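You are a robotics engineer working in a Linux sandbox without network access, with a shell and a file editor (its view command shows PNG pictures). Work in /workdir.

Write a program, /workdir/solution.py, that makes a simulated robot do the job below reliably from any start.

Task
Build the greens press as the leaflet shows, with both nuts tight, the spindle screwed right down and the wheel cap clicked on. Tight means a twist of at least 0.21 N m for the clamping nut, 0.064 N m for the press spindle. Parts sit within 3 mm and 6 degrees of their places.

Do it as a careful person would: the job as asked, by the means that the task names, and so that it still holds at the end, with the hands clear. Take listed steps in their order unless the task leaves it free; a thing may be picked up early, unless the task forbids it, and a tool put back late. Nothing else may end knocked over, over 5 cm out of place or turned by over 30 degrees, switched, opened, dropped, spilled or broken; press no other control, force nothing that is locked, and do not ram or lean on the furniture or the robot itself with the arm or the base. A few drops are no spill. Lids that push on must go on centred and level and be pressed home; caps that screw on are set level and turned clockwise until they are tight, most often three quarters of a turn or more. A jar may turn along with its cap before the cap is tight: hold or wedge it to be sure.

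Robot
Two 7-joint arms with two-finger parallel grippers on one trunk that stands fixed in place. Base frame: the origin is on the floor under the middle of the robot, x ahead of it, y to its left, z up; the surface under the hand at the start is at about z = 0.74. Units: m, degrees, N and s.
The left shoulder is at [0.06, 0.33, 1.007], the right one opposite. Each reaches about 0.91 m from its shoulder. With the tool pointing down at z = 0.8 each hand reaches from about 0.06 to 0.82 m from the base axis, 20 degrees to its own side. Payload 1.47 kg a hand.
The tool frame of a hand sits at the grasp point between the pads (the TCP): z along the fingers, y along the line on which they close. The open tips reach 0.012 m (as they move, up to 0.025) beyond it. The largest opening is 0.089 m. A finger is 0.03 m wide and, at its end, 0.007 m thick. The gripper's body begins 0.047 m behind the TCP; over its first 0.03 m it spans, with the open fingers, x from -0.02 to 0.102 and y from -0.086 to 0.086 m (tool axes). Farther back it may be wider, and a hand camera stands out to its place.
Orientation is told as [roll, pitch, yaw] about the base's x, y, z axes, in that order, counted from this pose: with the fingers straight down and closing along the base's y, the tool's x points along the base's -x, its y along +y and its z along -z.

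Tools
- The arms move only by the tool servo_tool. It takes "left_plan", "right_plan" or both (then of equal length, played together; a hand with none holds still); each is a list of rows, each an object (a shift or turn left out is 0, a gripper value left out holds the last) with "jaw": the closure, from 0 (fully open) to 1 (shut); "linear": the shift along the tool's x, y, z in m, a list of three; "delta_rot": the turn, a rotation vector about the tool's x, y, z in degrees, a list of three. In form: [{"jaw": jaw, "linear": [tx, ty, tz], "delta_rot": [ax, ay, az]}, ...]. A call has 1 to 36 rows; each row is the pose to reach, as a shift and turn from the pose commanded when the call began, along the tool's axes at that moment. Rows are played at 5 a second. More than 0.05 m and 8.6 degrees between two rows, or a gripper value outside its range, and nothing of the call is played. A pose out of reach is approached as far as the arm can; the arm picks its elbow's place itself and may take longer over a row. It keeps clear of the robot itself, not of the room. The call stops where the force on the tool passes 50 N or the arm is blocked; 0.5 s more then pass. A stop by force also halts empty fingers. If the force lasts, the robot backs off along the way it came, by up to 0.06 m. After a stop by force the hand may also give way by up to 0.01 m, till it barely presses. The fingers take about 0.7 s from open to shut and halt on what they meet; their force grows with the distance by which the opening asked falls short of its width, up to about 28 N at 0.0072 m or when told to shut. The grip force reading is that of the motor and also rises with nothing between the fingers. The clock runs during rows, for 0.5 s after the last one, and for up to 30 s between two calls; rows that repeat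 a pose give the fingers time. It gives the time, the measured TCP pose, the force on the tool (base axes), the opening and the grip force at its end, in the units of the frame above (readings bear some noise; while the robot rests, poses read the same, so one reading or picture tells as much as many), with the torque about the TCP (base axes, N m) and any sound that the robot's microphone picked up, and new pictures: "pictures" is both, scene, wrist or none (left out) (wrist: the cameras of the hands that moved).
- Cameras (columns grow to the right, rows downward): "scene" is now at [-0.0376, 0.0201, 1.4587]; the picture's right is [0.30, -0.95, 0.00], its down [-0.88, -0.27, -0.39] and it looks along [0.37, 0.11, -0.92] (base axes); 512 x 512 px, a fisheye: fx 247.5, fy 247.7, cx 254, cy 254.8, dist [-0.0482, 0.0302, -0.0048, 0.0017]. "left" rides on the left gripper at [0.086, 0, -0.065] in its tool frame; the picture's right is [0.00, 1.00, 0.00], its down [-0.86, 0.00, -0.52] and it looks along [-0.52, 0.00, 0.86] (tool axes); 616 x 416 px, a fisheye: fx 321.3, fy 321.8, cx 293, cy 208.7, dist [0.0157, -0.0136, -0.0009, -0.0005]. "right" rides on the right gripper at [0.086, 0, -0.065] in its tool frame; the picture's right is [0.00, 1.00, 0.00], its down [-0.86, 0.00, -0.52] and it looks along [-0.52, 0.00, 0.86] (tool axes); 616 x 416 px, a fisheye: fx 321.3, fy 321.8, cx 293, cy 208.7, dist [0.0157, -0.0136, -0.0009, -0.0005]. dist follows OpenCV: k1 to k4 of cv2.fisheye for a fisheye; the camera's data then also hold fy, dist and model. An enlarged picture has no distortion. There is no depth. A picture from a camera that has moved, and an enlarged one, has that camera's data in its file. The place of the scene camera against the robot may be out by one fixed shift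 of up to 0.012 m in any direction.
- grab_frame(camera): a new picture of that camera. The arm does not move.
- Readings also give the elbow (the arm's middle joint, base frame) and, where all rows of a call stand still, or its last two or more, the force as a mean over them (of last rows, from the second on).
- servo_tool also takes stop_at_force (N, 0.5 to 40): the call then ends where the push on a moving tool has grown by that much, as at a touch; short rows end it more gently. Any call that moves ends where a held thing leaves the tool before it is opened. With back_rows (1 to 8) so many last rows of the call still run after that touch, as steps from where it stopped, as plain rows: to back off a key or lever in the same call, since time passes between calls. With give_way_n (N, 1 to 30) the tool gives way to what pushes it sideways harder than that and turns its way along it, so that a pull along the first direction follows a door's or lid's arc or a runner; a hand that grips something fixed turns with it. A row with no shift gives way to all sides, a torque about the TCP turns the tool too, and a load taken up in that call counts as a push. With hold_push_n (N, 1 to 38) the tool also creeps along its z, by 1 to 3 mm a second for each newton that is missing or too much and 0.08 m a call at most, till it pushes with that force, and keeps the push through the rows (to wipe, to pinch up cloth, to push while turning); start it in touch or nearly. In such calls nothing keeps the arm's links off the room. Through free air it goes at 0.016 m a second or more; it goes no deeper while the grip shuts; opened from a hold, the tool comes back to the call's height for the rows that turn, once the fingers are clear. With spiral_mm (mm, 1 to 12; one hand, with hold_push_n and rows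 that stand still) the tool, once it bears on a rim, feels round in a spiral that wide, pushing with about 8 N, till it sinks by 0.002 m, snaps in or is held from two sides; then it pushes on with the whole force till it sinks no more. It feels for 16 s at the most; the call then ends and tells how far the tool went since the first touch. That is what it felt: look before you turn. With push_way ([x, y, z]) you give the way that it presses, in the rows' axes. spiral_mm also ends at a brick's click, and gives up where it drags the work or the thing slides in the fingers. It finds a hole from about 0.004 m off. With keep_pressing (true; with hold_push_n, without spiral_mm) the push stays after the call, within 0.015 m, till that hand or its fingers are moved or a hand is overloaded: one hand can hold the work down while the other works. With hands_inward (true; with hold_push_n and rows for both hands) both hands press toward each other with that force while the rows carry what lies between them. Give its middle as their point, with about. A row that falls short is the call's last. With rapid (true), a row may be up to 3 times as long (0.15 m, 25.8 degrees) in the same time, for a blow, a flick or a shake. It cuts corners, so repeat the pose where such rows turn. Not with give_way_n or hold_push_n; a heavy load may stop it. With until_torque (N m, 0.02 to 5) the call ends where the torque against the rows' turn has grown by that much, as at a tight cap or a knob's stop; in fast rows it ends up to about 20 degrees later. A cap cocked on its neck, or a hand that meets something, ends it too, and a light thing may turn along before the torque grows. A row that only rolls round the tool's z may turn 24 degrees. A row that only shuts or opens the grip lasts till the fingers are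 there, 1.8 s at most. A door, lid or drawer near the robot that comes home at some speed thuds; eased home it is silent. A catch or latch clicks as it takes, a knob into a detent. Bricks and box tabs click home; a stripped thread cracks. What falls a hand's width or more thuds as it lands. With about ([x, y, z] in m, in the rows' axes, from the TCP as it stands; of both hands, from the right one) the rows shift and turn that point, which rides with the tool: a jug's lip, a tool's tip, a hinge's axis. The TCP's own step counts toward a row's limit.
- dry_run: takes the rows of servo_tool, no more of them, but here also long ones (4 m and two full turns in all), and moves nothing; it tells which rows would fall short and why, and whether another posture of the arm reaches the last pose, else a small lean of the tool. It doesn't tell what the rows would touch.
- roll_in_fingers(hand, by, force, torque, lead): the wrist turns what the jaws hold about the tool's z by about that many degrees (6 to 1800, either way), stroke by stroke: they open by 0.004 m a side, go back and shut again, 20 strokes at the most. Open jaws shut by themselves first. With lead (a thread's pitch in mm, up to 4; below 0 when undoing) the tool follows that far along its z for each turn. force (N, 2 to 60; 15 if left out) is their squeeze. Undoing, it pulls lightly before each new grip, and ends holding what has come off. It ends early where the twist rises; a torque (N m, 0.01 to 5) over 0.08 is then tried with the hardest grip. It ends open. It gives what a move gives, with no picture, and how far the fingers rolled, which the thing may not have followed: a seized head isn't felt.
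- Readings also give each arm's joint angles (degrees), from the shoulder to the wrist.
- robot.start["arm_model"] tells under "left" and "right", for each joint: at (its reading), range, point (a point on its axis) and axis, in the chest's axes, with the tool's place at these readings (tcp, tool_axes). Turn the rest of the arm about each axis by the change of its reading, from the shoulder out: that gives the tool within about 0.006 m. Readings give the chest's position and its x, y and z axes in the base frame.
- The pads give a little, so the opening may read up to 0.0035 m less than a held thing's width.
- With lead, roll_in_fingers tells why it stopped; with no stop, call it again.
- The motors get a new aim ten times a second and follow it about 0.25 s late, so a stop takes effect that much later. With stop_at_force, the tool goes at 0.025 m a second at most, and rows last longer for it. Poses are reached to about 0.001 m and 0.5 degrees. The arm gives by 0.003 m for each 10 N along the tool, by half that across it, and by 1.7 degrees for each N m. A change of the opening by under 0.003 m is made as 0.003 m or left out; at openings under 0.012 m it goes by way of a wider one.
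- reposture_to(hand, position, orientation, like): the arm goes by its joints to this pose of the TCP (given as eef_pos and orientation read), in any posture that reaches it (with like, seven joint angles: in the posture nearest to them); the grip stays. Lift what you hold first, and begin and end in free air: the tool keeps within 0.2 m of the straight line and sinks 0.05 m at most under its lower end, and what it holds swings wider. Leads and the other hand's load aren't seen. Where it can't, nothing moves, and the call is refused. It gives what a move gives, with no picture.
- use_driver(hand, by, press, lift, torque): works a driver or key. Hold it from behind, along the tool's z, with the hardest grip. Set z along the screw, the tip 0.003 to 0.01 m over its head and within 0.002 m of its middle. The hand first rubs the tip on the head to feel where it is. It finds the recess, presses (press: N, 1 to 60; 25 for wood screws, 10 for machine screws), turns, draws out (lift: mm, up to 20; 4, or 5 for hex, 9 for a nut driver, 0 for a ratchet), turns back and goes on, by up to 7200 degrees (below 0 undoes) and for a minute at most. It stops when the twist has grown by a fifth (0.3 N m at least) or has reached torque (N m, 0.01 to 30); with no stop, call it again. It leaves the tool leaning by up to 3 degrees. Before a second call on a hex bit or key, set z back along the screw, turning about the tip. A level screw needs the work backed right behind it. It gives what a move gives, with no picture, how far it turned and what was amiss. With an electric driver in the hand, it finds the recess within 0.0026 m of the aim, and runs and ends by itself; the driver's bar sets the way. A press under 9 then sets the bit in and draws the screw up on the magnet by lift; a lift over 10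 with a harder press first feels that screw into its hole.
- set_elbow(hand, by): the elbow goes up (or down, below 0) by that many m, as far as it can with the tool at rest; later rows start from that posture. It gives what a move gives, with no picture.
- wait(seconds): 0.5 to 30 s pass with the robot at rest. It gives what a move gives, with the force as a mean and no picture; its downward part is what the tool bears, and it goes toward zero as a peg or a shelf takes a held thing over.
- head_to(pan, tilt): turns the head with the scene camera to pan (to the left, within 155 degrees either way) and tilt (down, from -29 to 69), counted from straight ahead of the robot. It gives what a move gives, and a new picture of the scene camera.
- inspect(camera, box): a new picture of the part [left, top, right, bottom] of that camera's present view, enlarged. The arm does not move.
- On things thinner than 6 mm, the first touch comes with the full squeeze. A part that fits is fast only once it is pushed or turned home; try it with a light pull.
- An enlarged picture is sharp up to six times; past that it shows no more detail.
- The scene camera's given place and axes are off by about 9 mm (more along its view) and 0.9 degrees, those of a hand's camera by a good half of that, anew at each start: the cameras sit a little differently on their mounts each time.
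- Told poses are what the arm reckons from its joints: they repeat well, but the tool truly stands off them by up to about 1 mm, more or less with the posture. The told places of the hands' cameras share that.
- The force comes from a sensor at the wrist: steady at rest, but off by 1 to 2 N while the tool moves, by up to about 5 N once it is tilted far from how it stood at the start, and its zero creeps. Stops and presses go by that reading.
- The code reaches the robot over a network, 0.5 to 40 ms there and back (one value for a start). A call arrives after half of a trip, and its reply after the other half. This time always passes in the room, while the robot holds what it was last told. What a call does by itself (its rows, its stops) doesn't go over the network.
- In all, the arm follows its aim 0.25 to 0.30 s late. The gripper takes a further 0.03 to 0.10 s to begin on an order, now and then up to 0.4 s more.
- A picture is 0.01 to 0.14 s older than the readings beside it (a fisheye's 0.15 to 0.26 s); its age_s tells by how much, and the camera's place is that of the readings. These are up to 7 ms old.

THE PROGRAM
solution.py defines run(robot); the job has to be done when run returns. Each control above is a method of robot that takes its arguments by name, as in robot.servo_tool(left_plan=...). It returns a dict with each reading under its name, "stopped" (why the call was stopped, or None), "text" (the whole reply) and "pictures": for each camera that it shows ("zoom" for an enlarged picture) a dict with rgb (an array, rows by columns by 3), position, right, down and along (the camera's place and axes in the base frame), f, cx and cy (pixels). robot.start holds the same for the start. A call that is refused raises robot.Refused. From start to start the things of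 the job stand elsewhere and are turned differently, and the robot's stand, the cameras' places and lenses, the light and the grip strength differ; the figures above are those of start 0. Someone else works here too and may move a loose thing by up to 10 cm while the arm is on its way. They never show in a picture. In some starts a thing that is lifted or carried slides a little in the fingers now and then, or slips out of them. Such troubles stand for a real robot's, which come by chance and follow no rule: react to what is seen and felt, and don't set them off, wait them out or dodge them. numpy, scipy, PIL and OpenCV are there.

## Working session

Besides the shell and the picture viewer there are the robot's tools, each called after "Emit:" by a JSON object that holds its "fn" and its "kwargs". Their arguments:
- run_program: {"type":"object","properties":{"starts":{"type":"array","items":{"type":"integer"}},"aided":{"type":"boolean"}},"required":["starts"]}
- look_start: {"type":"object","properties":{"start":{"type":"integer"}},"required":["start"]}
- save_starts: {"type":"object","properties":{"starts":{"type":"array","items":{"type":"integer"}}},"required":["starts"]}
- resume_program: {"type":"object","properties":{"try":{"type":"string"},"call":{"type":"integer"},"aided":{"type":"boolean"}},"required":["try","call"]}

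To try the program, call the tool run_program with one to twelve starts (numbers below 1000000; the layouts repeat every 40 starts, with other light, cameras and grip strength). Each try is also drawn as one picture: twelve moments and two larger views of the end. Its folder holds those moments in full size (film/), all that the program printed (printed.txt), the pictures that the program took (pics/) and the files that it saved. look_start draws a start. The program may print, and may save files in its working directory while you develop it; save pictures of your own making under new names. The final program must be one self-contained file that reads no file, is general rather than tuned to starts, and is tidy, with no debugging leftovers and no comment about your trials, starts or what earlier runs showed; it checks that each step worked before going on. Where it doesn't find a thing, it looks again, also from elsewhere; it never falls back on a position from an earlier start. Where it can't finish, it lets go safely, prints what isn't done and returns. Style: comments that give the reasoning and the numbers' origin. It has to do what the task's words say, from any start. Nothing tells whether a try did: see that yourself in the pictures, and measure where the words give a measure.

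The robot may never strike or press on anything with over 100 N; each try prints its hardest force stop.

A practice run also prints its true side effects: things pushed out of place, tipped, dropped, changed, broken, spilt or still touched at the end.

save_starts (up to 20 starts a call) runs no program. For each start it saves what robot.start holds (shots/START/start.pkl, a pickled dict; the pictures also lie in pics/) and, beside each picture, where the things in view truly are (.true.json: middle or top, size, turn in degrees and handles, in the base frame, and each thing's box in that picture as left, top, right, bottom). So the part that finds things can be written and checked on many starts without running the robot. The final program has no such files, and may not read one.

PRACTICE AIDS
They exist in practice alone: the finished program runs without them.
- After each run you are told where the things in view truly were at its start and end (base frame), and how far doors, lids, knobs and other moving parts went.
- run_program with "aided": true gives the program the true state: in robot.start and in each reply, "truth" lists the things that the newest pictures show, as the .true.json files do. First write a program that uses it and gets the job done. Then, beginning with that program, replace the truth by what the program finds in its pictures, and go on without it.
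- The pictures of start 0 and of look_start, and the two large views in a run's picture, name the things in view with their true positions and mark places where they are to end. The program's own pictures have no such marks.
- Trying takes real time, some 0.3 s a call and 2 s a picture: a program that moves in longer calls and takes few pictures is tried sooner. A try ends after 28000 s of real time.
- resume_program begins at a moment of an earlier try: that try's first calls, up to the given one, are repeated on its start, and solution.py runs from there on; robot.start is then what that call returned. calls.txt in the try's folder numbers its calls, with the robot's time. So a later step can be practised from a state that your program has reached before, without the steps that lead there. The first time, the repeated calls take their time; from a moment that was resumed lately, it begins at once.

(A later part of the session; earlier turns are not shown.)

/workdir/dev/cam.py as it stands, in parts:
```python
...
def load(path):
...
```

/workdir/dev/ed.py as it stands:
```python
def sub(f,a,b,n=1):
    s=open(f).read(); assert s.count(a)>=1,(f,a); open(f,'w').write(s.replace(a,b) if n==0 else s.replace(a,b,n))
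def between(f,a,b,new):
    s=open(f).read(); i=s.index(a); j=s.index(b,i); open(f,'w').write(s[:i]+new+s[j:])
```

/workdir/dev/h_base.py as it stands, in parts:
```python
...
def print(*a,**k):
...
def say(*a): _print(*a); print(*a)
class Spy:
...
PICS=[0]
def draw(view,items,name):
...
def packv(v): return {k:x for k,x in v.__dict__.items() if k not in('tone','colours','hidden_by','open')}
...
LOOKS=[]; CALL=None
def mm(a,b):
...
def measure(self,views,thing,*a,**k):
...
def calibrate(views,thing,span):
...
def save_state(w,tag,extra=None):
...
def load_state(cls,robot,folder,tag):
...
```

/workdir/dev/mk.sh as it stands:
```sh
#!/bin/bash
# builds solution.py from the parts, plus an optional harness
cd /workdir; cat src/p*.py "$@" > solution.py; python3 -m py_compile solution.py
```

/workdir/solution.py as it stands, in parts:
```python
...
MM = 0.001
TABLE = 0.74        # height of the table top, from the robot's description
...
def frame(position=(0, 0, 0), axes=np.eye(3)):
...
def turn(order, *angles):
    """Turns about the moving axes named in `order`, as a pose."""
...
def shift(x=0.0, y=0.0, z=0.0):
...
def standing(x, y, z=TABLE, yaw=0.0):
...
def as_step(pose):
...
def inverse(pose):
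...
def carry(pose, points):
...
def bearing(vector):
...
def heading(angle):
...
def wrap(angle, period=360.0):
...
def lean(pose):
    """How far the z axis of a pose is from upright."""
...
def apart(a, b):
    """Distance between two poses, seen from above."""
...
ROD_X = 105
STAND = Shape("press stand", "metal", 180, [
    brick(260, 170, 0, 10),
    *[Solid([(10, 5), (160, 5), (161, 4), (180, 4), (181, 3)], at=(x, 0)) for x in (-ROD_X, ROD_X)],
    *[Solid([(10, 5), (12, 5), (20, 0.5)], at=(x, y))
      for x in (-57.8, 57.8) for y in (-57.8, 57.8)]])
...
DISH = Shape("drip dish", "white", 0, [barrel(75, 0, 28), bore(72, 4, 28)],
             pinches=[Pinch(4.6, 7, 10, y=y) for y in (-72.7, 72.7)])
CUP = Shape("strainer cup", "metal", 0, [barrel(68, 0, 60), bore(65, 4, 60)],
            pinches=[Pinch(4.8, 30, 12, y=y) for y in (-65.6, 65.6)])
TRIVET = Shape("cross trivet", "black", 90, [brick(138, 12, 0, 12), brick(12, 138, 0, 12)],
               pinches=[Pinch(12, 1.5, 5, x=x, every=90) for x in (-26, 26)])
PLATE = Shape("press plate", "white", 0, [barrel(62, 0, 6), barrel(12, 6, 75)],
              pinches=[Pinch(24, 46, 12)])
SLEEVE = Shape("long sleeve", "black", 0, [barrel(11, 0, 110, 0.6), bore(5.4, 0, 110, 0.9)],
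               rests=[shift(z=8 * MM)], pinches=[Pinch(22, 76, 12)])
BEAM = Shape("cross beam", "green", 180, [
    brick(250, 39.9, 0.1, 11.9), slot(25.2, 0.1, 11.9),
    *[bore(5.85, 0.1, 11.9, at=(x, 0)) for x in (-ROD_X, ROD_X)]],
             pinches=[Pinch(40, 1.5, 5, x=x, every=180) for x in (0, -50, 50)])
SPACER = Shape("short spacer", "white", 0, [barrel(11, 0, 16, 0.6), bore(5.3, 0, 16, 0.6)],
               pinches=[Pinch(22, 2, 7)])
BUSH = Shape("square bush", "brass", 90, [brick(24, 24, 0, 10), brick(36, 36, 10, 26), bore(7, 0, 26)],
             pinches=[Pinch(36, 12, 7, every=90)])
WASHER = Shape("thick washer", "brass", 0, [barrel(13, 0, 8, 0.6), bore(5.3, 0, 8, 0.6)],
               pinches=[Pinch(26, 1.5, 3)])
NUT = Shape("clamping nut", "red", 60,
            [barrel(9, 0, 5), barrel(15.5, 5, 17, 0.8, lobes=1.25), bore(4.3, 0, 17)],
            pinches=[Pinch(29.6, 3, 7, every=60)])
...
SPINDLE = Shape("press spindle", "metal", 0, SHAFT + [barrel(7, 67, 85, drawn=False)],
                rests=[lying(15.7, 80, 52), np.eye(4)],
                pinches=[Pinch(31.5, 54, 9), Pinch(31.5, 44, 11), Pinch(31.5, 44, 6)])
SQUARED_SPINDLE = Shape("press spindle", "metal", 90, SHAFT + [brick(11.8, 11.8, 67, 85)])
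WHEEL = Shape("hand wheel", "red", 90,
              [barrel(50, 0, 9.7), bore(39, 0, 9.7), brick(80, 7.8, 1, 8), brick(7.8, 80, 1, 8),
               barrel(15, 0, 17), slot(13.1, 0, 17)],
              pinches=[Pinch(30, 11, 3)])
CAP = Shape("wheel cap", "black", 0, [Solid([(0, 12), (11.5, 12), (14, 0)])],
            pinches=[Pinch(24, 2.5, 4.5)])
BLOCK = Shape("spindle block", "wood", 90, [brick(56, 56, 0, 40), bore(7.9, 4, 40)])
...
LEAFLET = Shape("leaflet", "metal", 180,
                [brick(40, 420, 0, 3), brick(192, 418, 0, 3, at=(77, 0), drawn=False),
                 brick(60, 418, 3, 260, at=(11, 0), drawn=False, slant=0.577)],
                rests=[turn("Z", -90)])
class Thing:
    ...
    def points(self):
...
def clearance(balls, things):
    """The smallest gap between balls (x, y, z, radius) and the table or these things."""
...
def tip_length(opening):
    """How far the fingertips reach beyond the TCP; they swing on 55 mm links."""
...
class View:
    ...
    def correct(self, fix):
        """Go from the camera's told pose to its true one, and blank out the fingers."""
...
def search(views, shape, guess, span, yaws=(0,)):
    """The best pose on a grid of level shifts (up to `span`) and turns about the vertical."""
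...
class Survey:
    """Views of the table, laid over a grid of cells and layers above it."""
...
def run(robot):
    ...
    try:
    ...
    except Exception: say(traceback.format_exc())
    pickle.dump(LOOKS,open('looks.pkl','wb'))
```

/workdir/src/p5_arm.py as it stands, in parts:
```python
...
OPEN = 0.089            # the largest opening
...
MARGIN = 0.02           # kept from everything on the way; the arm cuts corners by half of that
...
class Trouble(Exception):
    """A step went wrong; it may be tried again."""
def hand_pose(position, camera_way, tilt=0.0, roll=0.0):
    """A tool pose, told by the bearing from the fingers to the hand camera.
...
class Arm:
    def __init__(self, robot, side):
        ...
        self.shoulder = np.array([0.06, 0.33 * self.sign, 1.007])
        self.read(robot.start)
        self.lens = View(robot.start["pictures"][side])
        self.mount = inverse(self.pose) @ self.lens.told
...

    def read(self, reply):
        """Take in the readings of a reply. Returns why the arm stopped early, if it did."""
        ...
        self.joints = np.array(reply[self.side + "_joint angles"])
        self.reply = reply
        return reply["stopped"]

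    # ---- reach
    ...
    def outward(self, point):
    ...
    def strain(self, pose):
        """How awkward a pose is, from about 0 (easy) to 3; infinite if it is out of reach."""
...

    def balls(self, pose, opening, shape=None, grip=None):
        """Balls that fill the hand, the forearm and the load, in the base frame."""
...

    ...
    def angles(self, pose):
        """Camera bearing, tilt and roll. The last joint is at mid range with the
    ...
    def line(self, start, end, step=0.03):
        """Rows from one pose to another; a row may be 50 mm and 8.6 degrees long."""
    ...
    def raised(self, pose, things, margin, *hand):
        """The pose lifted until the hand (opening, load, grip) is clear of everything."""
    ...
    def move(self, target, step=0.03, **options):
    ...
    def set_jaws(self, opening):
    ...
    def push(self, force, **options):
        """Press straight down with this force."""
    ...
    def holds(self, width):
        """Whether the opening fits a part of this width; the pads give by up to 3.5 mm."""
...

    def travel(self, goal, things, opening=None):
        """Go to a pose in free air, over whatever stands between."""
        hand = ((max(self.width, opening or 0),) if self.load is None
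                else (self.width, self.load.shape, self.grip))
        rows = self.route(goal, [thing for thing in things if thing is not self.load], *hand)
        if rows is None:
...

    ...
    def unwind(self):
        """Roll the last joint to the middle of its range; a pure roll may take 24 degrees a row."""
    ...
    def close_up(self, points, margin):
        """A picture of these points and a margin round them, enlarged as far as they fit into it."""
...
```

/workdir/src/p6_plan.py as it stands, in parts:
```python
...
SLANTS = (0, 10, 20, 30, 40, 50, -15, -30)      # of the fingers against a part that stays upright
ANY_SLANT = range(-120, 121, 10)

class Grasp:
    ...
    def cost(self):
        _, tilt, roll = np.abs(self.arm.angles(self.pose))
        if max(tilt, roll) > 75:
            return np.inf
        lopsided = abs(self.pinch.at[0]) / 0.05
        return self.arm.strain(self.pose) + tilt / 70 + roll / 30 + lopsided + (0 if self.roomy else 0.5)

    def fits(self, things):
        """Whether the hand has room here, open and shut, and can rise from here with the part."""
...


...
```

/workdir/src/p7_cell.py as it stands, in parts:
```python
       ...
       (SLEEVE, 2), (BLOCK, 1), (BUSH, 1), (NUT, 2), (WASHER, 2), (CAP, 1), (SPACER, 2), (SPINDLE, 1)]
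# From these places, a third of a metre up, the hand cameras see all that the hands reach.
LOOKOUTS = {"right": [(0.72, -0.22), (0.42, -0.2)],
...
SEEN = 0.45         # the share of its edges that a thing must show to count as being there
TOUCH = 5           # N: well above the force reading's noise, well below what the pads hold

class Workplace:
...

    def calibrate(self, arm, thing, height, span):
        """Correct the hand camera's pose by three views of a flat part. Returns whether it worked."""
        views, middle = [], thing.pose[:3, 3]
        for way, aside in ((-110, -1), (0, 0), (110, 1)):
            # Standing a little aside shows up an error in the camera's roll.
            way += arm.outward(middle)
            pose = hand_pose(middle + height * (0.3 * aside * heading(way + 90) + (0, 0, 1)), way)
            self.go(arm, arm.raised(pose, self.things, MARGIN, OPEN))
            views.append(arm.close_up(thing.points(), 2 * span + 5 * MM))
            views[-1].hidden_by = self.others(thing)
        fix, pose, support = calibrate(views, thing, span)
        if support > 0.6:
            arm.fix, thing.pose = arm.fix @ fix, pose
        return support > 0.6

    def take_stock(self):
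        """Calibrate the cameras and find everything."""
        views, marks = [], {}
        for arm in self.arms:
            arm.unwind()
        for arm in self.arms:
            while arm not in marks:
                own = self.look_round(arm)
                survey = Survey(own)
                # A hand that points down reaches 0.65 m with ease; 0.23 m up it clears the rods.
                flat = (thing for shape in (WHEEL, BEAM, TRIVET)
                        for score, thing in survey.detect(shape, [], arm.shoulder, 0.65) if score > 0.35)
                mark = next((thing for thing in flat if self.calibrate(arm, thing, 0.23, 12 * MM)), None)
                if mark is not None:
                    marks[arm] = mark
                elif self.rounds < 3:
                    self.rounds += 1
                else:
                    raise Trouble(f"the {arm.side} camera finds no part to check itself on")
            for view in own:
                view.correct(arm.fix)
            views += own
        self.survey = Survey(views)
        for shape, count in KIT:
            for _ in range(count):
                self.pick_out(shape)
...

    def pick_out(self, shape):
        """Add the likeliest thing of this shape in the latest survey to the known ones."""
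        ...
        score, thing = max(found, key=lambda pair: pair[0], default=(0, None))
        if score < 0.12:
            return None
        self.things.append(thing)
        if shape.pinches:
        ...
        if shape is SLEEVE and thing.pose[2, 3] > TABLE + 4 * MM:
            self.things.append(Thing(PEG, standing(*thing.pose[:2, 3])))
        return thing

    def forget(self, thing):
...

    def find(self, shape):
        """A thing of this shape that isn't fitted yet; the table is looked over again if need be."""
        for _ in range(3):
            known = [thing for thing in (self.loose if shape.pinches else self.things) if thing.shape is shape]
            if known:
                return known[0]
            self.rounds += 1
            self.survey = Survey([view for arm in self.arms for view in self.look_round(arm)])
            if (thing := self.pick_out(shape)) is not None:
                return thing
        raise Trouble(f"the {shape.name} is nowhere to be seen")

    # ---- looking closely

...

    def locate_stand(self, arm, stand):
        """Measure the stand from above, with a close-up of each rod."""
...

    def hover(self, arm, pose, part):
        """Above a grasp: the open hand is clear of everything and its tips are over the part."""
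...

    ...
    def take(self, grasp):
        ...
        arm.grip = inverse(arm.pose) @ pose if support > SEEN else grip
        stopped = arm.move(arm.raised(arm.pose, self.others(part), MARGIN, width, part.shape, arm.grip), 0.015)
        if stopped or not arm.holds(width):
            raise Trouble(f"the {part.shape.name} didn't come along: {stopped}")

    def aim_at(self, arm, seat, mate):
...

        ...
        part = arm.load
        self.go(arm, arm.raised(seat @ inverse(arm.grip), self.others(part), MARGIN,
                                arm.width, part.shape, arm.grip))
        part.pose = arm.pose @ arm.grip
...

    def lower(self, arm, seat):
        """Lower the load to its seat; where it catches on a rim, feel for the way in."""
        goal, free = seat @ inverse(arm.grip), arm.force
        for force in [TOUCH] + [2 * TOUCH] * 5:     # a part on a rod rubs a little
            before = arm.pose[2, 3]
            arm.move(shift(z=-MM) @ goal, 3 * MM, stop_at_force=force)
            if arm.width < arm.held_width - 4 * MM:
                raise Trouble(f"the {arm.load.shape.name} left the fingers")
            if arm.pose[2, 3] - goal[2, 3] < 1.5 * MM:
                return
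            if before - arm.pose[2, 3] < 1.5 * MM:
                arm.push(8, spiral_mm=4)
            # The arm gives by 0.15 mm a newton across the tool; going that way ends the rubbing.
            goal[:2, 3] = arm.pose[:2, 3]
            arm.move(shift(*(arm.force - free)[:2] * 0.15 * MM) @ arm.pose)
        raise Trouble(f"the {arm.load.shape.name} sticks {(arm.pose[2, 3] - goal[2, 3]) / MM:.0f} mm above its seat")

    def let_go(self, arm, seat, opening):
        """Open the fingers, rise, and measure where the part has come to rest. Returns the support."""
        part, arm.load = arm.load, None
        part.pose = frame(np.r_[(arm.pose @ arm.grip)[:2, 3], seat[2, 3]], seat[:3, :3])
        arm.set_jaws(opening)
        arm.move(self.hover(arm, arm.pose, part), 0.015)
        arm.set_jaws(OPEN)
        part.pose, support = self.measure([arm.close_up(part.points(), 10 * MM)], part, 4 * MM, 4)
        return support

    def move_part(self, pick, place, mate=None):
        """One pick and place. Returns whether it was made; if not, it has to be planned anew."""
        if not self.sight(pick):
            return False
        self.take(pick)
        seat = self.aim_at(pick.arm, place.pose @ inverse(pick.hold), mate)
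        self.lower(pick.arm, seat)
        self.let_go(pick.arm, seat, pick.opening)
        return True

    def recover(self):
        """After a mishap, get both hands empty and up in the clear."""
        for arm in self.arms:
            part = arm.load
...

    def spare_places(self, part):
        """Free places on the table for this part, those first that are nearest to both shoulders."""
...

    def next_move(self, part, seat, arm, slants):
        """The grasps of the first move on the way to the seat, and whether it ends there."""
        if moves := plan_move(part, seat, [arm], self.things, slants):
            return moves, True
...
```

```bash
cd /workdir; cp -r src src_bak1; cat > /tmp/e.py <<'EOF'
exec(open('/workdir/dev/ed.py').read())
f='/workdir/src/p7_cell.py'
between(f,"    def calibrate(self, arm, thing, height, span):","    def pick_out(self, shape):",'''    def calibrate(self, arm, thing, height, span):
        """Correct the hand camera's pose by four views of a flat part. Returns whether it worked."""
        views, middle = [], thing.pose[:3, 3]
        # Turning the hand shows up an error in the camera's place, going aside one in its roll.
        for way, aside in ((-110, 0), (0, -0.08), (0, 0.08), (110, 0)):
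            way += arm.outward(middle)
            pose = hand_pose(middle + aside * heading(way + 90) + (0, 0, height), way)
            self.go(arm, arm.raised(pose, self.things, MARGIN, OPEN))
            views.append(arm.close_up(thing.points(), 2 * span + 5 * MM))
            views[-1].hidden_by = self.others(thing)
        fix, pose, support = calibrate(views, thing, span)
        if support > 0.6:
            arm.fix, thing.pose = arm.fix @ fix, pose
        return support > 0.6

    def take_stock(self):
        """Calibrate the cameras and find everything."""
        views, marks = [], {}
        for arm in self.arms:
            arm.unwind()
        for arm in self.arms:
            while arm not in marks:
                own = self.look_round(arm)
                survey = Survey(own)
                # A hand that points down reaches 0.65 m with ease; 0.23 m up it clears the rods.
                flat = (thing for shape in (WHEEL, BEAM, TRIVET)
                        for score, thing in survey.detect(shape, [], arm.shoulder, 0.65) if score > 0.35)
                mark = next((thing for thing in flat if self.calibrate(arm, thing, 0.23, 12 * MM)), None)
                if mark is not None:
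                    marks[arm] = mark
                elif self.rounds < 3:
                    self.rounds += 1
                else:
                    raise Trouble(f"the {arm.side} camera finds no part to check itself on")
            for view in own:
                view.correct(arm.fix)
            views += own
        self.list_kit(views)
        # Now that the obstacles are known, the cameras can be checked from close by.
        for arm, mark in reversed(marks.items()):
            nearest = min(self.things, key=lambda thing: apart(thing.pose, mark.pose))
            self.calibrate(arm, nearest, 0.11, 2 * MM)

    def missing(self, shape):
        return KIT[shape] - sum(thing.shape is shape for thing in self.things)

    def list_kit(self, views):
        """Add what these views show of the missing things to the known ones."""
        self.survey = Survey(views)
        for shape in KIT:
            for _ in range(self.missing(shape)):
                self.pick_out(shape)

''')
between(f,"KIT = [","# From these",'''KIT = {BEAM: 2, WHEEL: 1, STAND: 1, DISH: 1, PLATE: 1, CUP: 1, TRIVET: 1, LEAFLET: 1,
       SLEEVE: 2, BLOCK: 1, BUSH: 1, NUT: 2, WASHER: 2, CAP: 1, SPACER: 2, SPINDLE: 1}
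''')
sub(f,'''        if score < 0.12:
            return None
''','''        if score < 0.12:
            return
''')
sub(f,'''standing(*thing.pose[:2, 3])))
        return thing
''','''standing(*thing.pose[:2, 3])))
''')
between(f,"    def find(self, shape):","    # ---- looking closely",'''    def find(self, shape):
        """The loose things of this shape. If one is missing, the table is looked over again."""
        for looks in range(4):
            known = [thing for thing in (self.loose if shape.pinches else self.things) if thing.shape is shape]
            if known and (looks or not self.missing(shape)):
                return known
            if looks < 3:
                self.rounds += 1
                self.list_kit([view for arm in self.arms for view in self.look_round(arm)])
        raise Trouble(f"the {shape.name} is nowhere to be seen")

''')
between(f,"    def locate_stand(","    def hover(","")
between(f,"    def lower(self, arm, seat):","    def spare_places(",'''    def lower(self, arm, seat):
        """Lower the load to its seat; where it catches on a rim, feel for the way in."""
        part, goal, free = arm.load, seat @ inverse(arm.grip), arm.force
        # A wide part touches early, since it hangs up to two degrees askew.
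        slack = 2 * MM + part.shape.radius / 28
        for force in [TOUCH] + [2 * TOUCH] * 5:     # a part on a rod rubs a little
            before = arm.pose[2, 3]
            arm.move(shift(z=-MM) @ goal, 3 * MM, stop_at_force=force)
            if before - arm.pose[2, 3] < 1.5 * MM and arm.pose[2, 3] - goal[2, 3] > slack:
                arm.push(8, spiral_mm=4)
            if arm.lost_load():
                raise Trouble(f"the {part.shape.name} left the fingers")
            if arm.pose[2, 3] - goal[2, 3] < slack:
                return
            # The arm gives by 0.15 mm a newton across the tool; going that way ends the rubbing.
            goal[:2, 3] = arm.pose[:2, 3]
            arm.move(shift(*(arm.force - free)[:2] * 0.15 * MM) @ arm.pose)
        raise Trouble(f"the {part.shape.name} sticks {(arm.pose[2, 3] - goal[2, 3]) / MM:.0f} mm above its seat")

    def let_go(self, arm, seat, opening):
        """Open the fingers, rise, and measure where the part has come to rest."""
        part, arm.load = arm.load, None
        part.pose = frame(np.r_[(arm.pose @ arm.grip)[:2, 3], seat[2, 3]], seat[:3, :3])
        arm.set_jaws(opening)
        arm.move(self.hover(arm, arm.pose, part), 0.015)
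        arm.set_jaws(OPEN)
        pose, support = self.measure([arm.close_up(part.points(), 10 * MM)], part, 4 * MM, 4)
        if support < GLIMPSED:
            self.forget(part)
            raise Trouble(f"the {part.shape.name} isn't where it was put")
        part.pose = pose

    def move_part(self, pick, place, mate=None, drop=0.0):
        """One pick and place; the part is let go `drop` above its seat.

        If it doesn't lie as the grasp expects, it is left there for a new plan."""
        arm, part = pick.arm, pick.thing
        if not self.sight(pick):
            return
        self.take(pick)
        seat = self.aim_at(arm, place.pose @ inverse(pick.hold), mate)
        self.lower(arm, shift(z=drop) @ seat)
        if drop:
            # A long part swings between the pads before the wrist feels that one end has caught.
            self.feel_load(arm, arm.close_up(carry(arm.pose @ arm.grip, part.shape.body), 0))
            if lean(part.pose) > 2:
                raise Trouble(f"the {part.shape.name} has caught at one end")
        self.let_go(arm, seat, pick.opening)

    def recover(self):
        """After a mishap, get both hands empty and up in the clear."""
        for arm in self.arms:
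            if arm.load is not None and arm.lost_load():
                self.forget(arm.load)
                arm.load = None
            if arm.load is not None:
                arm.move(arm.raised(arm.pose, self.others(arm.load), MARGIN, *arm.bulk()), 0.01)
                self.put_aside(arm)
            else:
                arm.set_jaws(min(OPEN, arm.width + 8 * MM))
                arm.move(arm.raised(shift(z=0.01) @ arm.pose, self.things, MARGIN, OPEN), 0.015)

    def put_aside(self, arm):
        """Set the load down on a free place of the table, with the grip that the hand has on it."""
        part, opening = arm.load, arm.width + 10 * MM
        for spot, rest in product(self.spare_places(part), (np.eye(4), *part.shape.rests)):
            seats = [spot @ turn("Z", yaw) @ rest for yaw in range(0, 360, 30)]
            seat = min(seats, key=lambda seat: arm.cost(seat @ inverse(arm.grip)))
            pose = seat @ inverse(arm.grip)
            if np.isfinite(arm.cost(pose)) and clearance(arm.balls(pose, opening), self.others(part)) > 0:
                self.lower(arm, self.aim_at(arm, seat, None))
                return self.let_go(arm, seat, opening)
        raise Trouble(f"there is no room to put the {part.shape.name} down")

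''')
between(f,"    def next_move(","        if moves :=",'''    def next_move(self, part, seat, arm, slants):
        """The grasps of the first move on the way to the seat, and whether it ends there."""
''')
sub(f,'''TOUCH = 5 ''','''GLIMPSED = 0.3      # the same for a part that has just been felt to be there
TOUCH = 5 ''')
sub(f,'''arm.raised(seat @ inverse(arm.grip), self.others(part), MARGIN,
                                arm.width, part.shape, arm.grip))''','''arm.raised(seat @ inverse(arm.grip), self.others(part), MARGIN, *arm.bulk()))''')
sub(f,'''MARGIN, width, part.shape, arm.grip), 0.015)
        if stopped or not arm.holds(width):''','''MARGIN, *arm.bulk()), 0.015)
        if stopped or arm.lost_load():''')

f='/workdir/src/p5_arm.py'
sub(f,'''    def balls(self, pose''','''    def cost(self, pose):
        """The strain, plus a penalty for a hand that doesn't point down."""
        _, tilt, roll = np.abs(self.angles(pose))
        return np.inf if max(tilt, roll) > 75 else self.strain(pose) + tilt / 70 + roll / 30

    def bulk(self):
        """The hand as it is now, in the terms that `balls` takes."""
        return (self.width,) if self.load is None else (self.width, self.load.shape, self.grip)

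    def balls(self, pose''')
sub(f,'''        hand = ((max(self.width, opening or 0),) if self.load is None
                else (self.width, self.load.shape, self.grip))
''','''        hand = (max(self.width, opening or 0), *self.bulk()[1:])
''')
sub(f,'''    def travel(self''','''    def lost_load(self):
        return self.width < self.held_width - 3 * MM

    def travel(self''')
sub(f,'''        self.reply = reply
''','''        self.reply = reply
        self.heard += [line for line in reply["text"].splitlines() if line.startswith("heard")]
''')
sub(f,'''        self.read(robot.start)
''','''        self.heard = []                         # the sounds that came with its moves
        self.read(robot.start)
''')
f='/workdir/src/p6_plan.py'
between(f,"        _, tilt, roll = np.abs","    def fits(",'''        lopsided = abs(self.pinch.at[0]) / 0.05
        return self.arm.cost(self.pose) + lopsided + (0 if self.roomy else 0.5)

''')
EOF
python3 /tmp/e.py
cat > src/p8_job.py <<'EOF'

# --------------------------------------------------------------------------
# The job
# --------------------------------------------------------------------------

class Step:
    """One part and its seat (mm, degrees) on a base. `mate` is what it has to be lined up with.

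    The part is brought to `entry` mm above its seat; the rest of the way it is
    screwed or pressed. Or it is let go `drop` mm above its seat, and slides there."""

    def __init__(self, shape, z, x=0, yaw=0, base=STAND, mate=None, entry=0.0, drop=0.0):
        self.shape, self.base, self.mate = shape, base, mate
        self.seat, self.entry, self.drop = standing(x * MM, 0, z * MM, yaw), entry * MM, drop * MM


RODS = (ROD_X, -ROD_X)
# The leaflet's order. Each height is the sum of the parts' sizes below it.
# The rods thicken at 160 mm. A beam held by its middle jams there at the slightest tilt,
# while a free one finds its way; so it is let go just above, with both rods through it.
# The threads begin 7.6 mm (nut) and 9.3 mm (spindle) before their ends, as felt by the hand.
STEPS = [Step(DISH, 10), Step(TRIVET, 14, yaw=45), Step(CUP, 26), Step(PLATE, 30),
         *[Step(SLEEVE, 10, x, mate=STAND) for x in RODS],
         Step(BEAM, 120, drop=44),
         *[Step(SPACER, 132, x, mate=STAND) for x in RODS],
         Step(BUSH, 122, mate=BEAM),
         Step(BEAM, 148, drop=16),
         *[Step(WASHER, 160, x, mate=STAND) for x in RODS],
         *[Step(NUT, 168, x, mate=STAND, entry=7.6) for x in RODS],
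         Step(SPINDLE, 112, mate=BUSH, entry=9.3),
         Step(WHEEL, 67, base=SQUARED_SPINDLE),
         Step(CAP, 85, base=SQUARED_SPINDLE, mate=SQUARED_SPINDLE)]
# Pitch (mm) and twist (N m): about half as much again as the 0.21 and 0.064 that count as tight.
THREADS = {NUT: (1.25, 0.3), SPINDLE: (1.5, 0.1)}
FIRM = 38           # N: push fits take up to about 35
TRIES = 6


class Press(Workplace):
    def __init__(self, robot):
        super().__init__(robot)
        # One hand measures the stand and fits the parts, so that its errors cancel; the stand
        # is on the left. The other hand brings what that one can't reach.
        self.fitter = self.arms[1]
        self.fitted = []        # the stand and all that is on it

    def latest(self, shape):
        return next((thing for thing in reversed(self.fitted) if thing.shape is shape), None)

    def locate_stand(self):
        """Measure each rod from right above it. The fitted parts go with the stand."""
        self.fitted = self.fitted or self.find(STAND)
        arm, stand, rods = self.fitter, self.fitted[0], []
        way = arm.outward(stand.pose[:3, 3])
        way += wrap(bearing(stand.pose[:3, 0]) - way, 180)
        for x in RODS:
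            rod = carry(stand.pose, [(x * MM, 0, z * MM) for z in (155, 181, 215)])
            poses = [arm.raised(hand_pose(rod[2], way, 0, roll), self.things, MARGIN, OPEN)
                     for roll in (0, 10, -10, 20, -20)]
            self.go(arm, min(poses, key=arm.cost), OPEN)
            pose, support = self.measure([arm.close_up(rod[:2], 12 * MM)], stand, 8 * MM)
            if support < GLIMPSED:
                raise Trouble("the stand's rods aren't where they were")
            rods.append(carry(pose, (x * MM, 0, 0)))
        change = standing(*np.mean(rods, axis=0), bearing(rods[0] - rods[1])) @ inverse(stand.pose)
        for thing in self.fitted:
            thing.pose = change @ thing.pose

    def locate_square(self, spindle):
        """Measure from two sides how the spindle's square has ended up."""
        arm, views, foot = self.fitter, [], spindle.pose[:3, 3]
        for way in (0, -100):
            self.go(arm, hand_pose(foot + (0, 0, 0.125), arm.outward(foot) + way), OPEN)
            views.append(arm.close_up(foot + [(0, 0, 0.045), (0, 0, 0.095)], 20 * MM))
            views[-1].hidden_by = self.others(spindle)
        guess = search(views, SQUARED_SPINDLE, spindle.pose, 4 * MM, range(-45, 45, 3))
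        pose, support = fit(views, SQUARED_SPINDLE, guess, [0.002, 0.002, 0.004, 0, 0, 3], 3 * MM)
        if support < GLIMPSED:
            raise Trouble("the spindle's square can't be made out")
        spindle.shape, spindle.pose = SQUARED_SPINDLE, pose

    def upright_over(self, point):
        """The arm that can best point straight down at this point, and that pose."""
        options = [(arm, hand_pose(point, arm.outward(point))) for arm in self.arms]
        return min(options, key=lambda option: option[0].strain(shift(z=0.04) @ option[1])
                   + (option[0] is not self.fitter) * 2)

    def feel_top(self, part, seat, force=0):
        """Press on a part with the shut fingertips. Returns how far it then stands above its seat."""
        arm, pose = self.upright_over(carry(seat, (0, 0, part.shape.height + tip_length(0))))
        above = arm.raised(pose, self.things, MARGIN, 0)
        self.go(arm, above, 0)
        arm.set_jaws(0)
        if force:
            arm.move(shift(z=-3 * MM) @ pose, 3 * MM, stop_at_force=TOUCH)
            for _ in range(2):
                arm.push(force)
            arm.move(shift(z=force * 0.3 * MM + 3 * MM) @ arm.pose)      # the arm gives by 0.3 mm a newton
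        arm.move(shift(z=-5 * MM) @ pose, 2 * MM, stop_at_force=TOUCH)
        height = arm.pose[2, 3] - pose[2, 3]
        arm.move(above)
        return height

    def screw_down(self, part, seat):
        """Turn a nut or the spindle until it is tight, and feel that it is right down."""
        (pitch, torque), pinch = THREADS[part.shape], part.shape.pinches[0]
        height = pinch.low + tip_length(pinch.width)        # of the TCP above the part's underside
        arm, pose = self.upright_over(carry(part.pose, (0, 0, height)))
        self.go(arm, self.hover(arm, pose, part), OPEN)
        seen, support = self.measure([arm.close_up(part.points(), 10 * MM)], part, 3 * MM, 30)
        if support > SEEN:
            pose[:2, 3] = seen[:2, 3]
        arm.set_jaws(pinch.width + 18 * MM)
        for _ in range(TRIES):      # a call makes about three turns, and there are six or seven
            arm.move(pose, 5 * MM, stop_at_force=2 * TOUCH)
            stopped = arm.read(self.robot.roll_in_fingers(
                hand=arm.side, by=1800, force=15, torque=torque, lead=pitch))
            pose[2, 3] = max(arm.pose[2, 3], seat[2, 3] + height)
            part.pose = frame(pose[:3, 3] - (0, 0, height), seat[:3, :3])
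            if stopped:
                break
        arm.move(self.hover(arm, arm.pose, part), 0.015)
        if "torque" not in (stopped or ""):
            raise Trouble(f"the {part.shape.name} doesn't get tight: {stopped}")
        if abs(gap := self.feel_top(part, part.pose) + part.pose[2, 3] - seat[2, 3]) > 2.5 * MM:
            raise Trouble(f"the {part.shape.name} is tight {gap / MM:.0f} mm above its seat")

    def bring(self, step, goal):
        """Move a part of the step's kind until it is seen to be at the goal. Returns it."""
        # A part that nothing guides is put down again if it is half the allowed 3 mm off.
        guided = step.mate or step.drop or step.base is not STAND
        for tries in range(TRIES):
            part = min(self.find(step.shape), key=lambda part: np.linalg.norm((part.pose - goal)[:3, 3]))
            miss = as_step(inverse(goal) @ part.pose)
            askew = abs(wrap(miss[5], step.shape.period)) if step.shape is TRIVET else 0
            if np.linalg.norm(miss[:3]) < (4 if guided else 1.2 + 0.3 * tries) * MM and askew < 3:
                return part
            (pick, place), last = self.next_move(part, goal, self.fitter, SLANTS_TO_FIT)
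            self.move_part(pick, place, *(self.latest(step.mate), step.drop) if last else ())
        raise Trouble(f"the {step.shape.name} doesn't come to rest at its place")

    def fit_part(self, step):
        if step.shape in (DISH, BEAM):
            self.locate_stand()
        seat = self.latest(step.base).pose @ step.seat
        part = self.bring(step, shift(z=step.entry) @ seat)
        if step.shape in THREADS:
            self.screw_down(part, seat)
        if step.shape is NUT and (first := self.latest(NUT)):
            self.screw_down(first, first.pose)      # the second nut may have drawn the beams further down
        if step.shape is SPINDLE:
            self.locate_square(part)
        if step.shape is BUSH and (gap := self.feel_top(part, seat, FIRM)) > 1.5 * MM:
            raise Trouble(f"the bush stands {gap / MM:.0f} mm proud")
        if step.shape is CAP:
            self.feel_top(part, seat, FIRM)
            if not any("snap" in sound for arm in self.arms for sound in arm.heard):
                raise Trouble("the wheel cap didn't click")
        if step.shape is not SPINDLE:
            part.pose = seat
        self.loose.remove(part)
        self.fitted.append(part)

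    def insist(self, action, *arguments):
        """Do something; after a mishap, clear up and try again."""
        for tries in range(TRIES):
            try:
                if tries:
                    self.recover()
                return action(*arguments)
            except (Trouble, self.robot.Refused) as trouble:
                print(f"Mishap: {trouble}.")
        raise Trouble("it went wrong too often")

    def hands_off(self):
        self.recover()
        for arm in self.arms:
            self.park(arm)


def run(robot):
    press, steps = Press(robot), list(STEPS)
    try:
        press.insist(press.take_stock)
        while steps:
            press.insist(press.fit_part, steps[0])
            del steps[0]
        print("The press is built.")
    except Trouble:
        print("Not done: " + ", ".join(step.shape.name for step in steps) + ".")
    try:
        press.insist(press.hands_off)
    except Trouble:
        print("The hands could not be moved clear.")
EOF
python3 - <<'EOF'
exec(open('/workdir/dev/ed.py').read())
sub('/workdir/src/p6_plan.py',"ANY_SLANT =","SLANTS_TO_FIT = (0, 10, 20, 30, -15, -30)       # a steep hand is surer when it has to push\nANY_SLANT =")
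EOF
cat > dev/h_job.py <<'EOF'

RESUME=None      # (folder, tag)
STOP_AFTER=None
_run=run
T0=time.time()
def save_press(w,tag):
    save_state(w,tag,[w.things.index(t) for t in w.fitted])
    if w.survey is not None: pickle.dump([packv(v) for v in w.survey.views],open('survey%d.pkl'%w.rounds,'wb')) if not os.path.exists('survey%d.pkl'%w.rounds) else None
_fit_part=Press.fit_part
def fit_part(self,step):
    i=STEPS.index(step); print('=== step',i,step.shape.name,'t%.0f'%(time.time()-T0),'call',self.robot.n)
    _fit_part(self,step); save_press(self,'%d'%i)
    if STOP_AFTER==i: raise KeyboardInterrupt
Press.fit_part=fit_part
_take_stock=Press.take_stock
def take_stock(self):
    if RESUME: return
    _take_stock(self); save_press(self,'s')
    if STOP_AFTER=='s': raise KeyboardInterrupt
Press.take_stock=take_stock
_pick_out=Workplace.pick_out
def pick_out(self,shape):
    n=len(self.things); _pick_out(self,shape)
    t=self.things[n] if len(self.things)>n else None
    print('  found',shape.name,(t.pose[:3,3].round(3),round(lean(t.pose)),round(bearing(t.pose[:3,2] if lean(t.pose)>5 else t.pose[:3,0]))) if t else None,' '.join('%.2f'%s for s in DET[0][:3]))
Workplace.pick_out=pick_out
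DET=[[]]; _detect=Survey.detect
def detect(self,*a):
    r=_detect(self,*a); DET[0]=[s for s,_ in r]; return r
Survey.detect=detect
_next=Workplace.next_move
def next_move(self,part,*a):
    t=time.time(); (pick,place),last=r=_next(self,part,*a)
    print(' move',part.shape.name,pick.arm.side,part.pose[:3,3].round(3),pick.arm.angles(pick.pose).round(),pick.arm.angles(place.pose).round(),'roomy' if pick.roomy else 'tight','last' if last else 'stage %s'%place.thing.pose[:2,3],'%.1fs'%(time.time()-t),'call',self.robot.n); return r
Workplace.next_move=next_move
_ls=Press.locate_stand
def locate_stand(self):
    _ls(self); p=self.fitted[0].pose; print('  stand',p[:2,3],'%.2f'%bearing(p[:3,0]))
Press.locate_stand=locate_stand
_ft=Press.feel_top
def feel_top(self,part,seat,force=0):
    r=_ft(self,part,seat,force); print('  top',part.shape.name,'%.1f (seat %.1f)'%(r*1e3,(seat[2,3]-TABLE)*1e3)); return r
Press.feel_top=feel_top
_bring=Press.bring
def bring(self,step,goal):
    p=_bring(self,step,goal); print('  off',mm(p.pose,goal)); return p
Press.bring=bring
_fit=fit
def fit(views,shape,guess,*a):
    r=_fit(views,shape,guess,*a)
    if shape is SQUARED_SPINDLE and len(views)==2:
        for v in views: draw(v,[(shape,r[0])],'square')
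        print('  o%d square z%.1f yaw %.1f %.2f'%(PICS[0],(r[0][2,3]-TABLE)*1e3,bearing(r[0][:3,0]),r[1]))
    return r
_T=Trouble.__init__
def _tr(self,*a): _T(self,*a); say('TROUBLE',*a)
Trouble.__init__=_tr
def run(robot):
    global Press,STEPS
    robot=Spy(robot); box=[]
    try:
        if RESUME:
            w,ex=load_state(Press,robot,*RESUME); w.fitted=[w.things[i] for i in ex]
            if len(ex)>16: w.fitted[16].shape=SQUARED_SPINDLE
            n=max(0,len(ex)-1)
            w.insist(w.take_stock)
            for step in STEPS[n:]: w.insist(w.fit_part,step)
            w.insist(w.hands_off)
        else: _run(robot)
    except KeyboardInterrupt: pass
    except Exception: say(traceback.format_exc())
    say('calls',robot.n,'t%.0f'%(time.time()-T0),'jmax',robot.jmax.round()); pickle.dump(LOOKS,open('looks.pkl','wb'))
EOF
dev/mk.sh dev/h_base.py dev/h_job.py && python3 -m pyflakes solution.py 2>/dev/null | head; python3 - <<'EOF'
import pickle
d=pickle.load(open('/workdir/shots/0/start.pkl','rb')); print(d.keys()); print(d['text'][:300])
EOF
df -h /workdir | tail -1; du -sh runs
```

```text
dict_keys(['stopped', 'text', 't', 'left_eef_pos', 'left_orientation', 'left_contact_force', 'left_moment', 'left_width', 'left_grasp_force', 'left_joint angles', 'left_elbow', 'right_eef_pos', 'right_orientation', 'right_contact_force', 'right_moment', 'right_width', 'right_grasp_force', 'right_joint angles', 'right_elbow', 'chest position', 'chest axes', 'head pan, tilt', 'pictures', 'arm_model'])
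t: 0.0
left_eef_pos: [0.3894, 0.0442, 1.0545]
left_orientation: [-0.1, -0.1, 0.0]
left_contact_force: [0.0, 0.0, 0.0]
left_moment: [0.0, 0.0, 0.0]
left_width: 0.0889
left_grasp_force: 0.0
left_joint angles: [35.1, -8.6, 5.4, 111.8, 0.8, 76.6, -139.8]
left_elbow: [0.064, 0.321, 1.3052]
right_eef_pos:
/dev/vda        252G  2.6G   79G   4% /
977M	runs
```

Emit:
{"fn": "run_program", "kwargs": {"starts": [81,82,83,86]}}

```text
start 81: the program ran to its end; ended at 212 s after 106 calls; force stops 0; side effects: none; picture: runs/033_start81/film.png
truly, at the start (base frame, m): press stand middle [0.653, 0.232, 0.83], turned -87.0 degrees; drip dish middle [0.696, 0.483, 0.754], turned -83.0 degrees; cross trivet middle [0.605, 0.669, 0.746], turned -49.0 degrees; strainer cup middle [0.498, 0.51, 0.77], turned -102.0 degrees; press plate middle [0.7, 0.014, 0.777], turned -88.0 degrees; long sleeve middle [0.79, 0.695, 0.803], turned -112.0 degrees; cross beam middle [0.44, 0.253, 0.746], turned -88.0 degrees; short spacer middle [0.499, -0.122, 0.748], turned -102.0 degrees; thick washer middle [0.697, -0.106, 0.744], turned 54.0 degrees; long sleeve middle [0.768, 0.643, 0.803], turned -112.0 degrees; cross beam middle [0.52, 0.24, 0.746], turned -90.0 degrees; short spacer middle [0.52, -0.066, 0.748], turned -85.0 degrees; thick washer middle [0.443, -0.066, 0.744], turned -174.0 degrees; square bush middle [0.82, -0.066, 0.753], turned 27.0 degrees; hand wheel middle [0.559, 0.029, 0.749], turned -85.0 degrees; clamping nut middle [0.571, -0.063, 0.748], turned -27.0 degrees
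truly, at the end (base frame, m): press stand middle [0.653, 0.232, 0.83], turned -87.0 degrees; drip dish middle [0.652, 0.23, 0.764], turned -155.0 degrees; cross trivet middle [0.605, 0.669, 0.746], turned -49.0 degrees; strainer cup middle [0.498, 0.51, 0.77], turned -102.0 degrees; press plate middle [0.7, 0.014, 0.777], turned -88.0 degrees; long sleeve middle [0.79, 0.695, 0.803], turned -112.0 degrees; cross beam middle [0.44, 0.253, 0.746], turned -88.0 degrees; short spacer middle [0.499, -0.122, 0.748], turned -102.0 degrees; thick washer middle [0.697, -0.106, 0.744], turned 54.0 degrees; long sleeve middle [0.768, 0.643, 0.803], turned -112.0 degrees; cross beam middle [0.52, 0.24, 0.746], turned -90.0 degrees; short spacer middle [0.52, -0.066, 0.748], turned -85.0 degrees; thick washer middle [0.443, -0.066, 0.744], turned -174.0 degrees; square bush middle [0.82, -0.066, 0.753], turned 27.0 degrees; hand wheel middle [0.559, 0.029, 0.749], turned -85.0 degrees; clamping nut middle [0.571, -0.063, 0.748], turned -27.0 degrees
TROUBLE no hand can take the cross trivet to its place
TROUBLE no hand can take the cross trivet to its place
TROUBLE no hand can take the cross trivet to its place
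TROUBLE no hand can take the cross trivet to its place
TROUBLE no hand can take the cross trivet to its place
TROUBLE no hand can take the cross trivet to its place
TROUBLE it went wrong too often
calls 106 t202 jmax [ 81.  54.  58. 138.  42. 102. 151.]

start 82: the program ran to its end; ended at 504 s after 282 calls; force stops 0; side effects: none; picture: runs/033_start82/film.png
truly, at the start (base frame, m): press stand middle [0.625, 0.146, 0.83], turned -91.0 degrees; drip dish middle [0.662, 0.408, 0.754], turned -89.0 degrees; cross trivet middle [0.552, 0.617, 0.746], turned -94.0 degrees; strainer cup middle [0.428, 0.391, 0.77], turned -80.0 degrees; press plate middle [0.673, -0.07, 0.777], turned 85.0 degrees; long sleeve middle [0.719, 0.591, 0.803], turned -61.0 degrees; cross beam middle [0.374, 0.152, 0.746], turned -91.0 degrees; short spacer middle [0.466, -0.233, 0.748], turned 82.0 degrees; thick washer middle [0.805, -0.097, 0.744], turned 50.0 degrees; long sleeve middle [0.747, 0.542, 0.803], turned -61.0 degrees; cross beam middle [0.454, 0.161, 0.746], turned 80.0 degrees; short spacer middle [0.337, -0.251, 0.748], turned 135.0 degrees; thick washer middle [0.384, -0.262, 0.744], turned 106.0 degrees; square bush middle [0.468, -0.297, 0.753], turned 166.0 degrees; hand wheel middle [0.423, -0.048, 0.749], turned -87.0 degrees; clamping nut middle [0.474, -0.182, 0.748], turned 88.0 degrees
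truly, at the end (base frame, m): press stand middle [0.625, 0.146, 0.83], turned -91.0 degrees; drip dish middle [0.627, 0.147, 0.764], turned -149.0 degrees; cross trivet middle [0.626, 0.143, 0.76], turned -134.0 degrees; strainer cup middle [0.625, 0.147, 0.796], turned -153.0 degrees; press plate middle [0.624, 0.146, 0.807], turned 99.0 degrees; long sleeve middle [0.623, 0.04, 0.805], turned -93.0 degrees; cross beam middle [0.374, 0.152, 0.746], turned -91.0 degrees; short spacer middle [0.627, 0.251, 0.88], turned 142.0 degrees; thick washer middle [0.805, -0.097, 0.744], turned 50.0 degrees; long sleeve middle [0.627, 0.251, 0.805], turned -62.0 degrees; cross beam middle [0.624, 0.146, 0.866], turned 89.0 degrees; short spacer middle [0.337, -0.251, 0.748], turned 135.0 degrees; thick washer middle [0.384, -0.262, 0.744], turned 106.0 degrees; square bush middle [0.468, -0.297, 0.753], turned 166.0 degrees; hand wheel middle [0.423, -0.048, 0.749], turned -87.0 degrees; clamping nut middle [0.474, -0.182, 0.748], turned 88.0 degrees
TROUBLE no hand can take the short spacer to its place
TROUBLE no hand can take the short spacer to its place
TROUBLE no hand can take the short spacer to its place
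TROUBLE no hand can take the short spacer to its place
TROUBLE no hand can take the short spacer to its place
TROUBLE no hand can take the short spacer to its place
TROUBLE it went wrong too often
calls 282 t502 jmax [ 99.  59.  55. 149.  42. 108. 150.]

start 83: the program ran to its end; ended at 1317 s after 509 calls; force stops 0; side effects: none; picture: runs/033_start83/film.png
truly, at the start (base frame, m): press stand middle [0.568, 0.138, 0.83], turned -83.0 degrees; drip dish middle [0.57, 0.394, 0.754], turned -90.0 degrees; cross trivet middle [0.521, 0.569, 0.746], turned -60.0 degrees; strainer cup middle [0.398, 0.402, 0.77], turned -82.0 degrees; press plate middle [0.611, -0.09, 0.777], turned -86.0 degrees; long sleeve middle [0.706, 0.481, 0.803], turned -90.0 degrees; cross beam middle [0.33, 0.166, 0.746], turned -86.0 degrees; short spacer middle [0.531, -0.193, 0.748], turned 110.0 degrees; thick washer middle [0.354, -0.297, 0.744], turned -95.0 degrees; long sleeve middle [0.706, 0.425, 0.803], turned -90.0 degrees; cross beam middle [0.425, 0.155, 0.746], turned -93.0 degrees; short spacer middle [0.355, -0.225, 0.748], turned -169.0 degrees; thick washer middle [0.412, -0.21, 0.744], turned -125.0 degrees; square bush middle [0.733, -0.137, 0.753], turned 16.0 degrees; hand wheel middle [0.439, -0.091, 0.749], turned -130.0 degrees; clamping nut middle [0.482, -0.214, 0.748], turned -95.0 degrees
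truly, at the end (base frame, m): press stand middle [0.568, 0.138, 0.83], turned -83.0 degrees; drip dish middle [0.567, 0.136, 0.764], turned -158.0 degrees; strainer cup middle [0.567, 0.136, 0.796], turned -164.0 degrees; press plate middle [0.569, 0.136, 0.807], turned -80.0 degrees; long sleeve middle [0.58, 0.033, 0.805], turned -170.0 degrees; cross beam middle [0.568, 0.138, 0.894], turned -83.0 degrees; thick washer middle [0.579, 0.033, 0.905], turned -58.0 degrees; long sleeve middle [0.556, 0.242, 0.805], turned -52.0 degrees; cross beam middle [0.568, 0.137, 0.866], turned -84.0 degrees; short spacer middle [0.579, 0.033, 0.88], turned -136.0 degrees; thick washer middle [0.556, 0.242, 0.904], turned -75.0 degrees; square bush middle [0.568, 0.137, 0.875], turned -174.0 degrees; hand wheel middle [0.44, -0.089, 0.749], turned -163.0 degrees; clamping nut middle [0.556, 0.242, 0.917], turned -79.0 degrees; clamping nut middle [0.58, 0.034, 0.917], turned -36.0 degrees; press spindle middle [0.568, 0.137, 0.898], turned -167.0 degrees
solution.py:979: UserWarning: Gimbal lock detected. Setting third angle to zero since it is not possible to uniquely determine all angles.
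  return self.arm.cost(self.pose) + lopsided + (0 if self.roomy else 0.5)
TROUBLE the fingers shut to 23 mm on the hand wheel
TROUBLE the fingers shut to 23 mm on the hand wheel
TROUBLE the fingers shut to 23 mm on the hand wheel
TROUBLE the fingers shut to 23 mm on the hand wheel
TROUBLE the fingers shut to 23 mm on the hand wheel
TROUBLE the fingers shut to 23 mm on the hand wheel
TROUBLE it went wrong too often
calls 509 t1514 jmax [ 85.  62.  48. 161. 102. 110. 158.]

start 86: the program ran to its end; ended at 994 s after 495 calls; force stops 0; side effects: none; picture: runs/033_start86/film.png
truly, at the start (base frame, m): press stand middle [0.682, 0.154, 0.83], turned -91.0 degrees; drip dish middle [0.682, 0.382, 0.754], turned -91.0 degrees; cross trivet middle [0.624, 0.605, 0.746], turned 138.0 degrees; strainer cup middle [0.483, 0.39, 0.77], turned -92.0 degrees; press plate middle [0.699, -0.075, 0.777], turned -89.0 degrees; long sleeve middle [0.831, 0.548, 0.803], turned -81.0 degrees; cross beam middle [0.434, 0.162, 0.746], turned -91.0 degrees; short spacer middle [0.63, -0.285, 0.748], turned 53.0 degrees; thick washer middle [0.49, -0.206, 0.744], turned -123.0 degrees; long sleeve middle [0.84, 0.493, 0.803], turned -81.0 degrees; cross beam middle [0.553, 0.17, 0.746], turned -92.0 degrees; short spacer middle [0.434, -0.296, 0.748], turned -59.0 degrees; thick washer middle [0.427, -0.227, 0.744], turned 102.0 degrees; square bush middle [0.805, -0.297, 0.753], turned 21.0 degrees; hand wheel middle [0.553, -0.101, 0.749], turned -94.0 degrees; clamping nut middle [0.566, -0.204, 0.748], turned 94.0 degrees
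truly, at the end (base frame, m): press stand middle [0.682, 0.154, 0.83], turned -91.0 degrees; drip dish middle [0.681, 0.152, 0.764], turned 162.0 degrees; cross trivet middle [0.678, 0.152, 0.76], turned 44.0 degrees; strainer cup middle [0.684, 0.153, 0.796], turned 177.0 degrees; press plate middle [0.681, 0.153, 0.807], turned -74.0 degrees; long sleeve middle [0.68, 0.049, 0.805], turned -142.0 degrees; cross beam middle [0.681, 0.153, 0.894], turned -91.0 degrees; thick washer middle [0.684, 0.259, 0.904], turned -78.0 degrees; long sleeve middle [0.685, 0.259, 0.805], turned -128.0 degrees; cross beam middle [0.682, 0.153, 0.866], turned -91.0 degrees; short spacer middle [0.68, 0.049, 0.88], turned -35.0 degrees; thick washer middle [0.68, 0.049, 0.904], turned 125.0 degrees; square bush middle [0.683, 0.153, 0.875], turned 89.0 degrees; hand wheel middle [0.553, -0.101, 0.749], turned -94.0 degrees; clamping nut middle [0.684, 0.259, 0.917], turned 106.0 degrees; clamping nut middle [0.68, 0.049, 0.924], turned -2.0 degrees
TROUBLE the strainer cup isn't where it was
TROUBLE the right hand finds no way
TROUBLE the right hand finds no way
TROUBLE the right hand finds no way
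TROUBLE the right hand finds no way
TROUBLE the right hand finds no way
TROUBLE the right hand finds no way
TROUBLE it went wrong too often
calls 495 t1066 jmax [104.  67.  63. 152.  73. 105. 161.]
```

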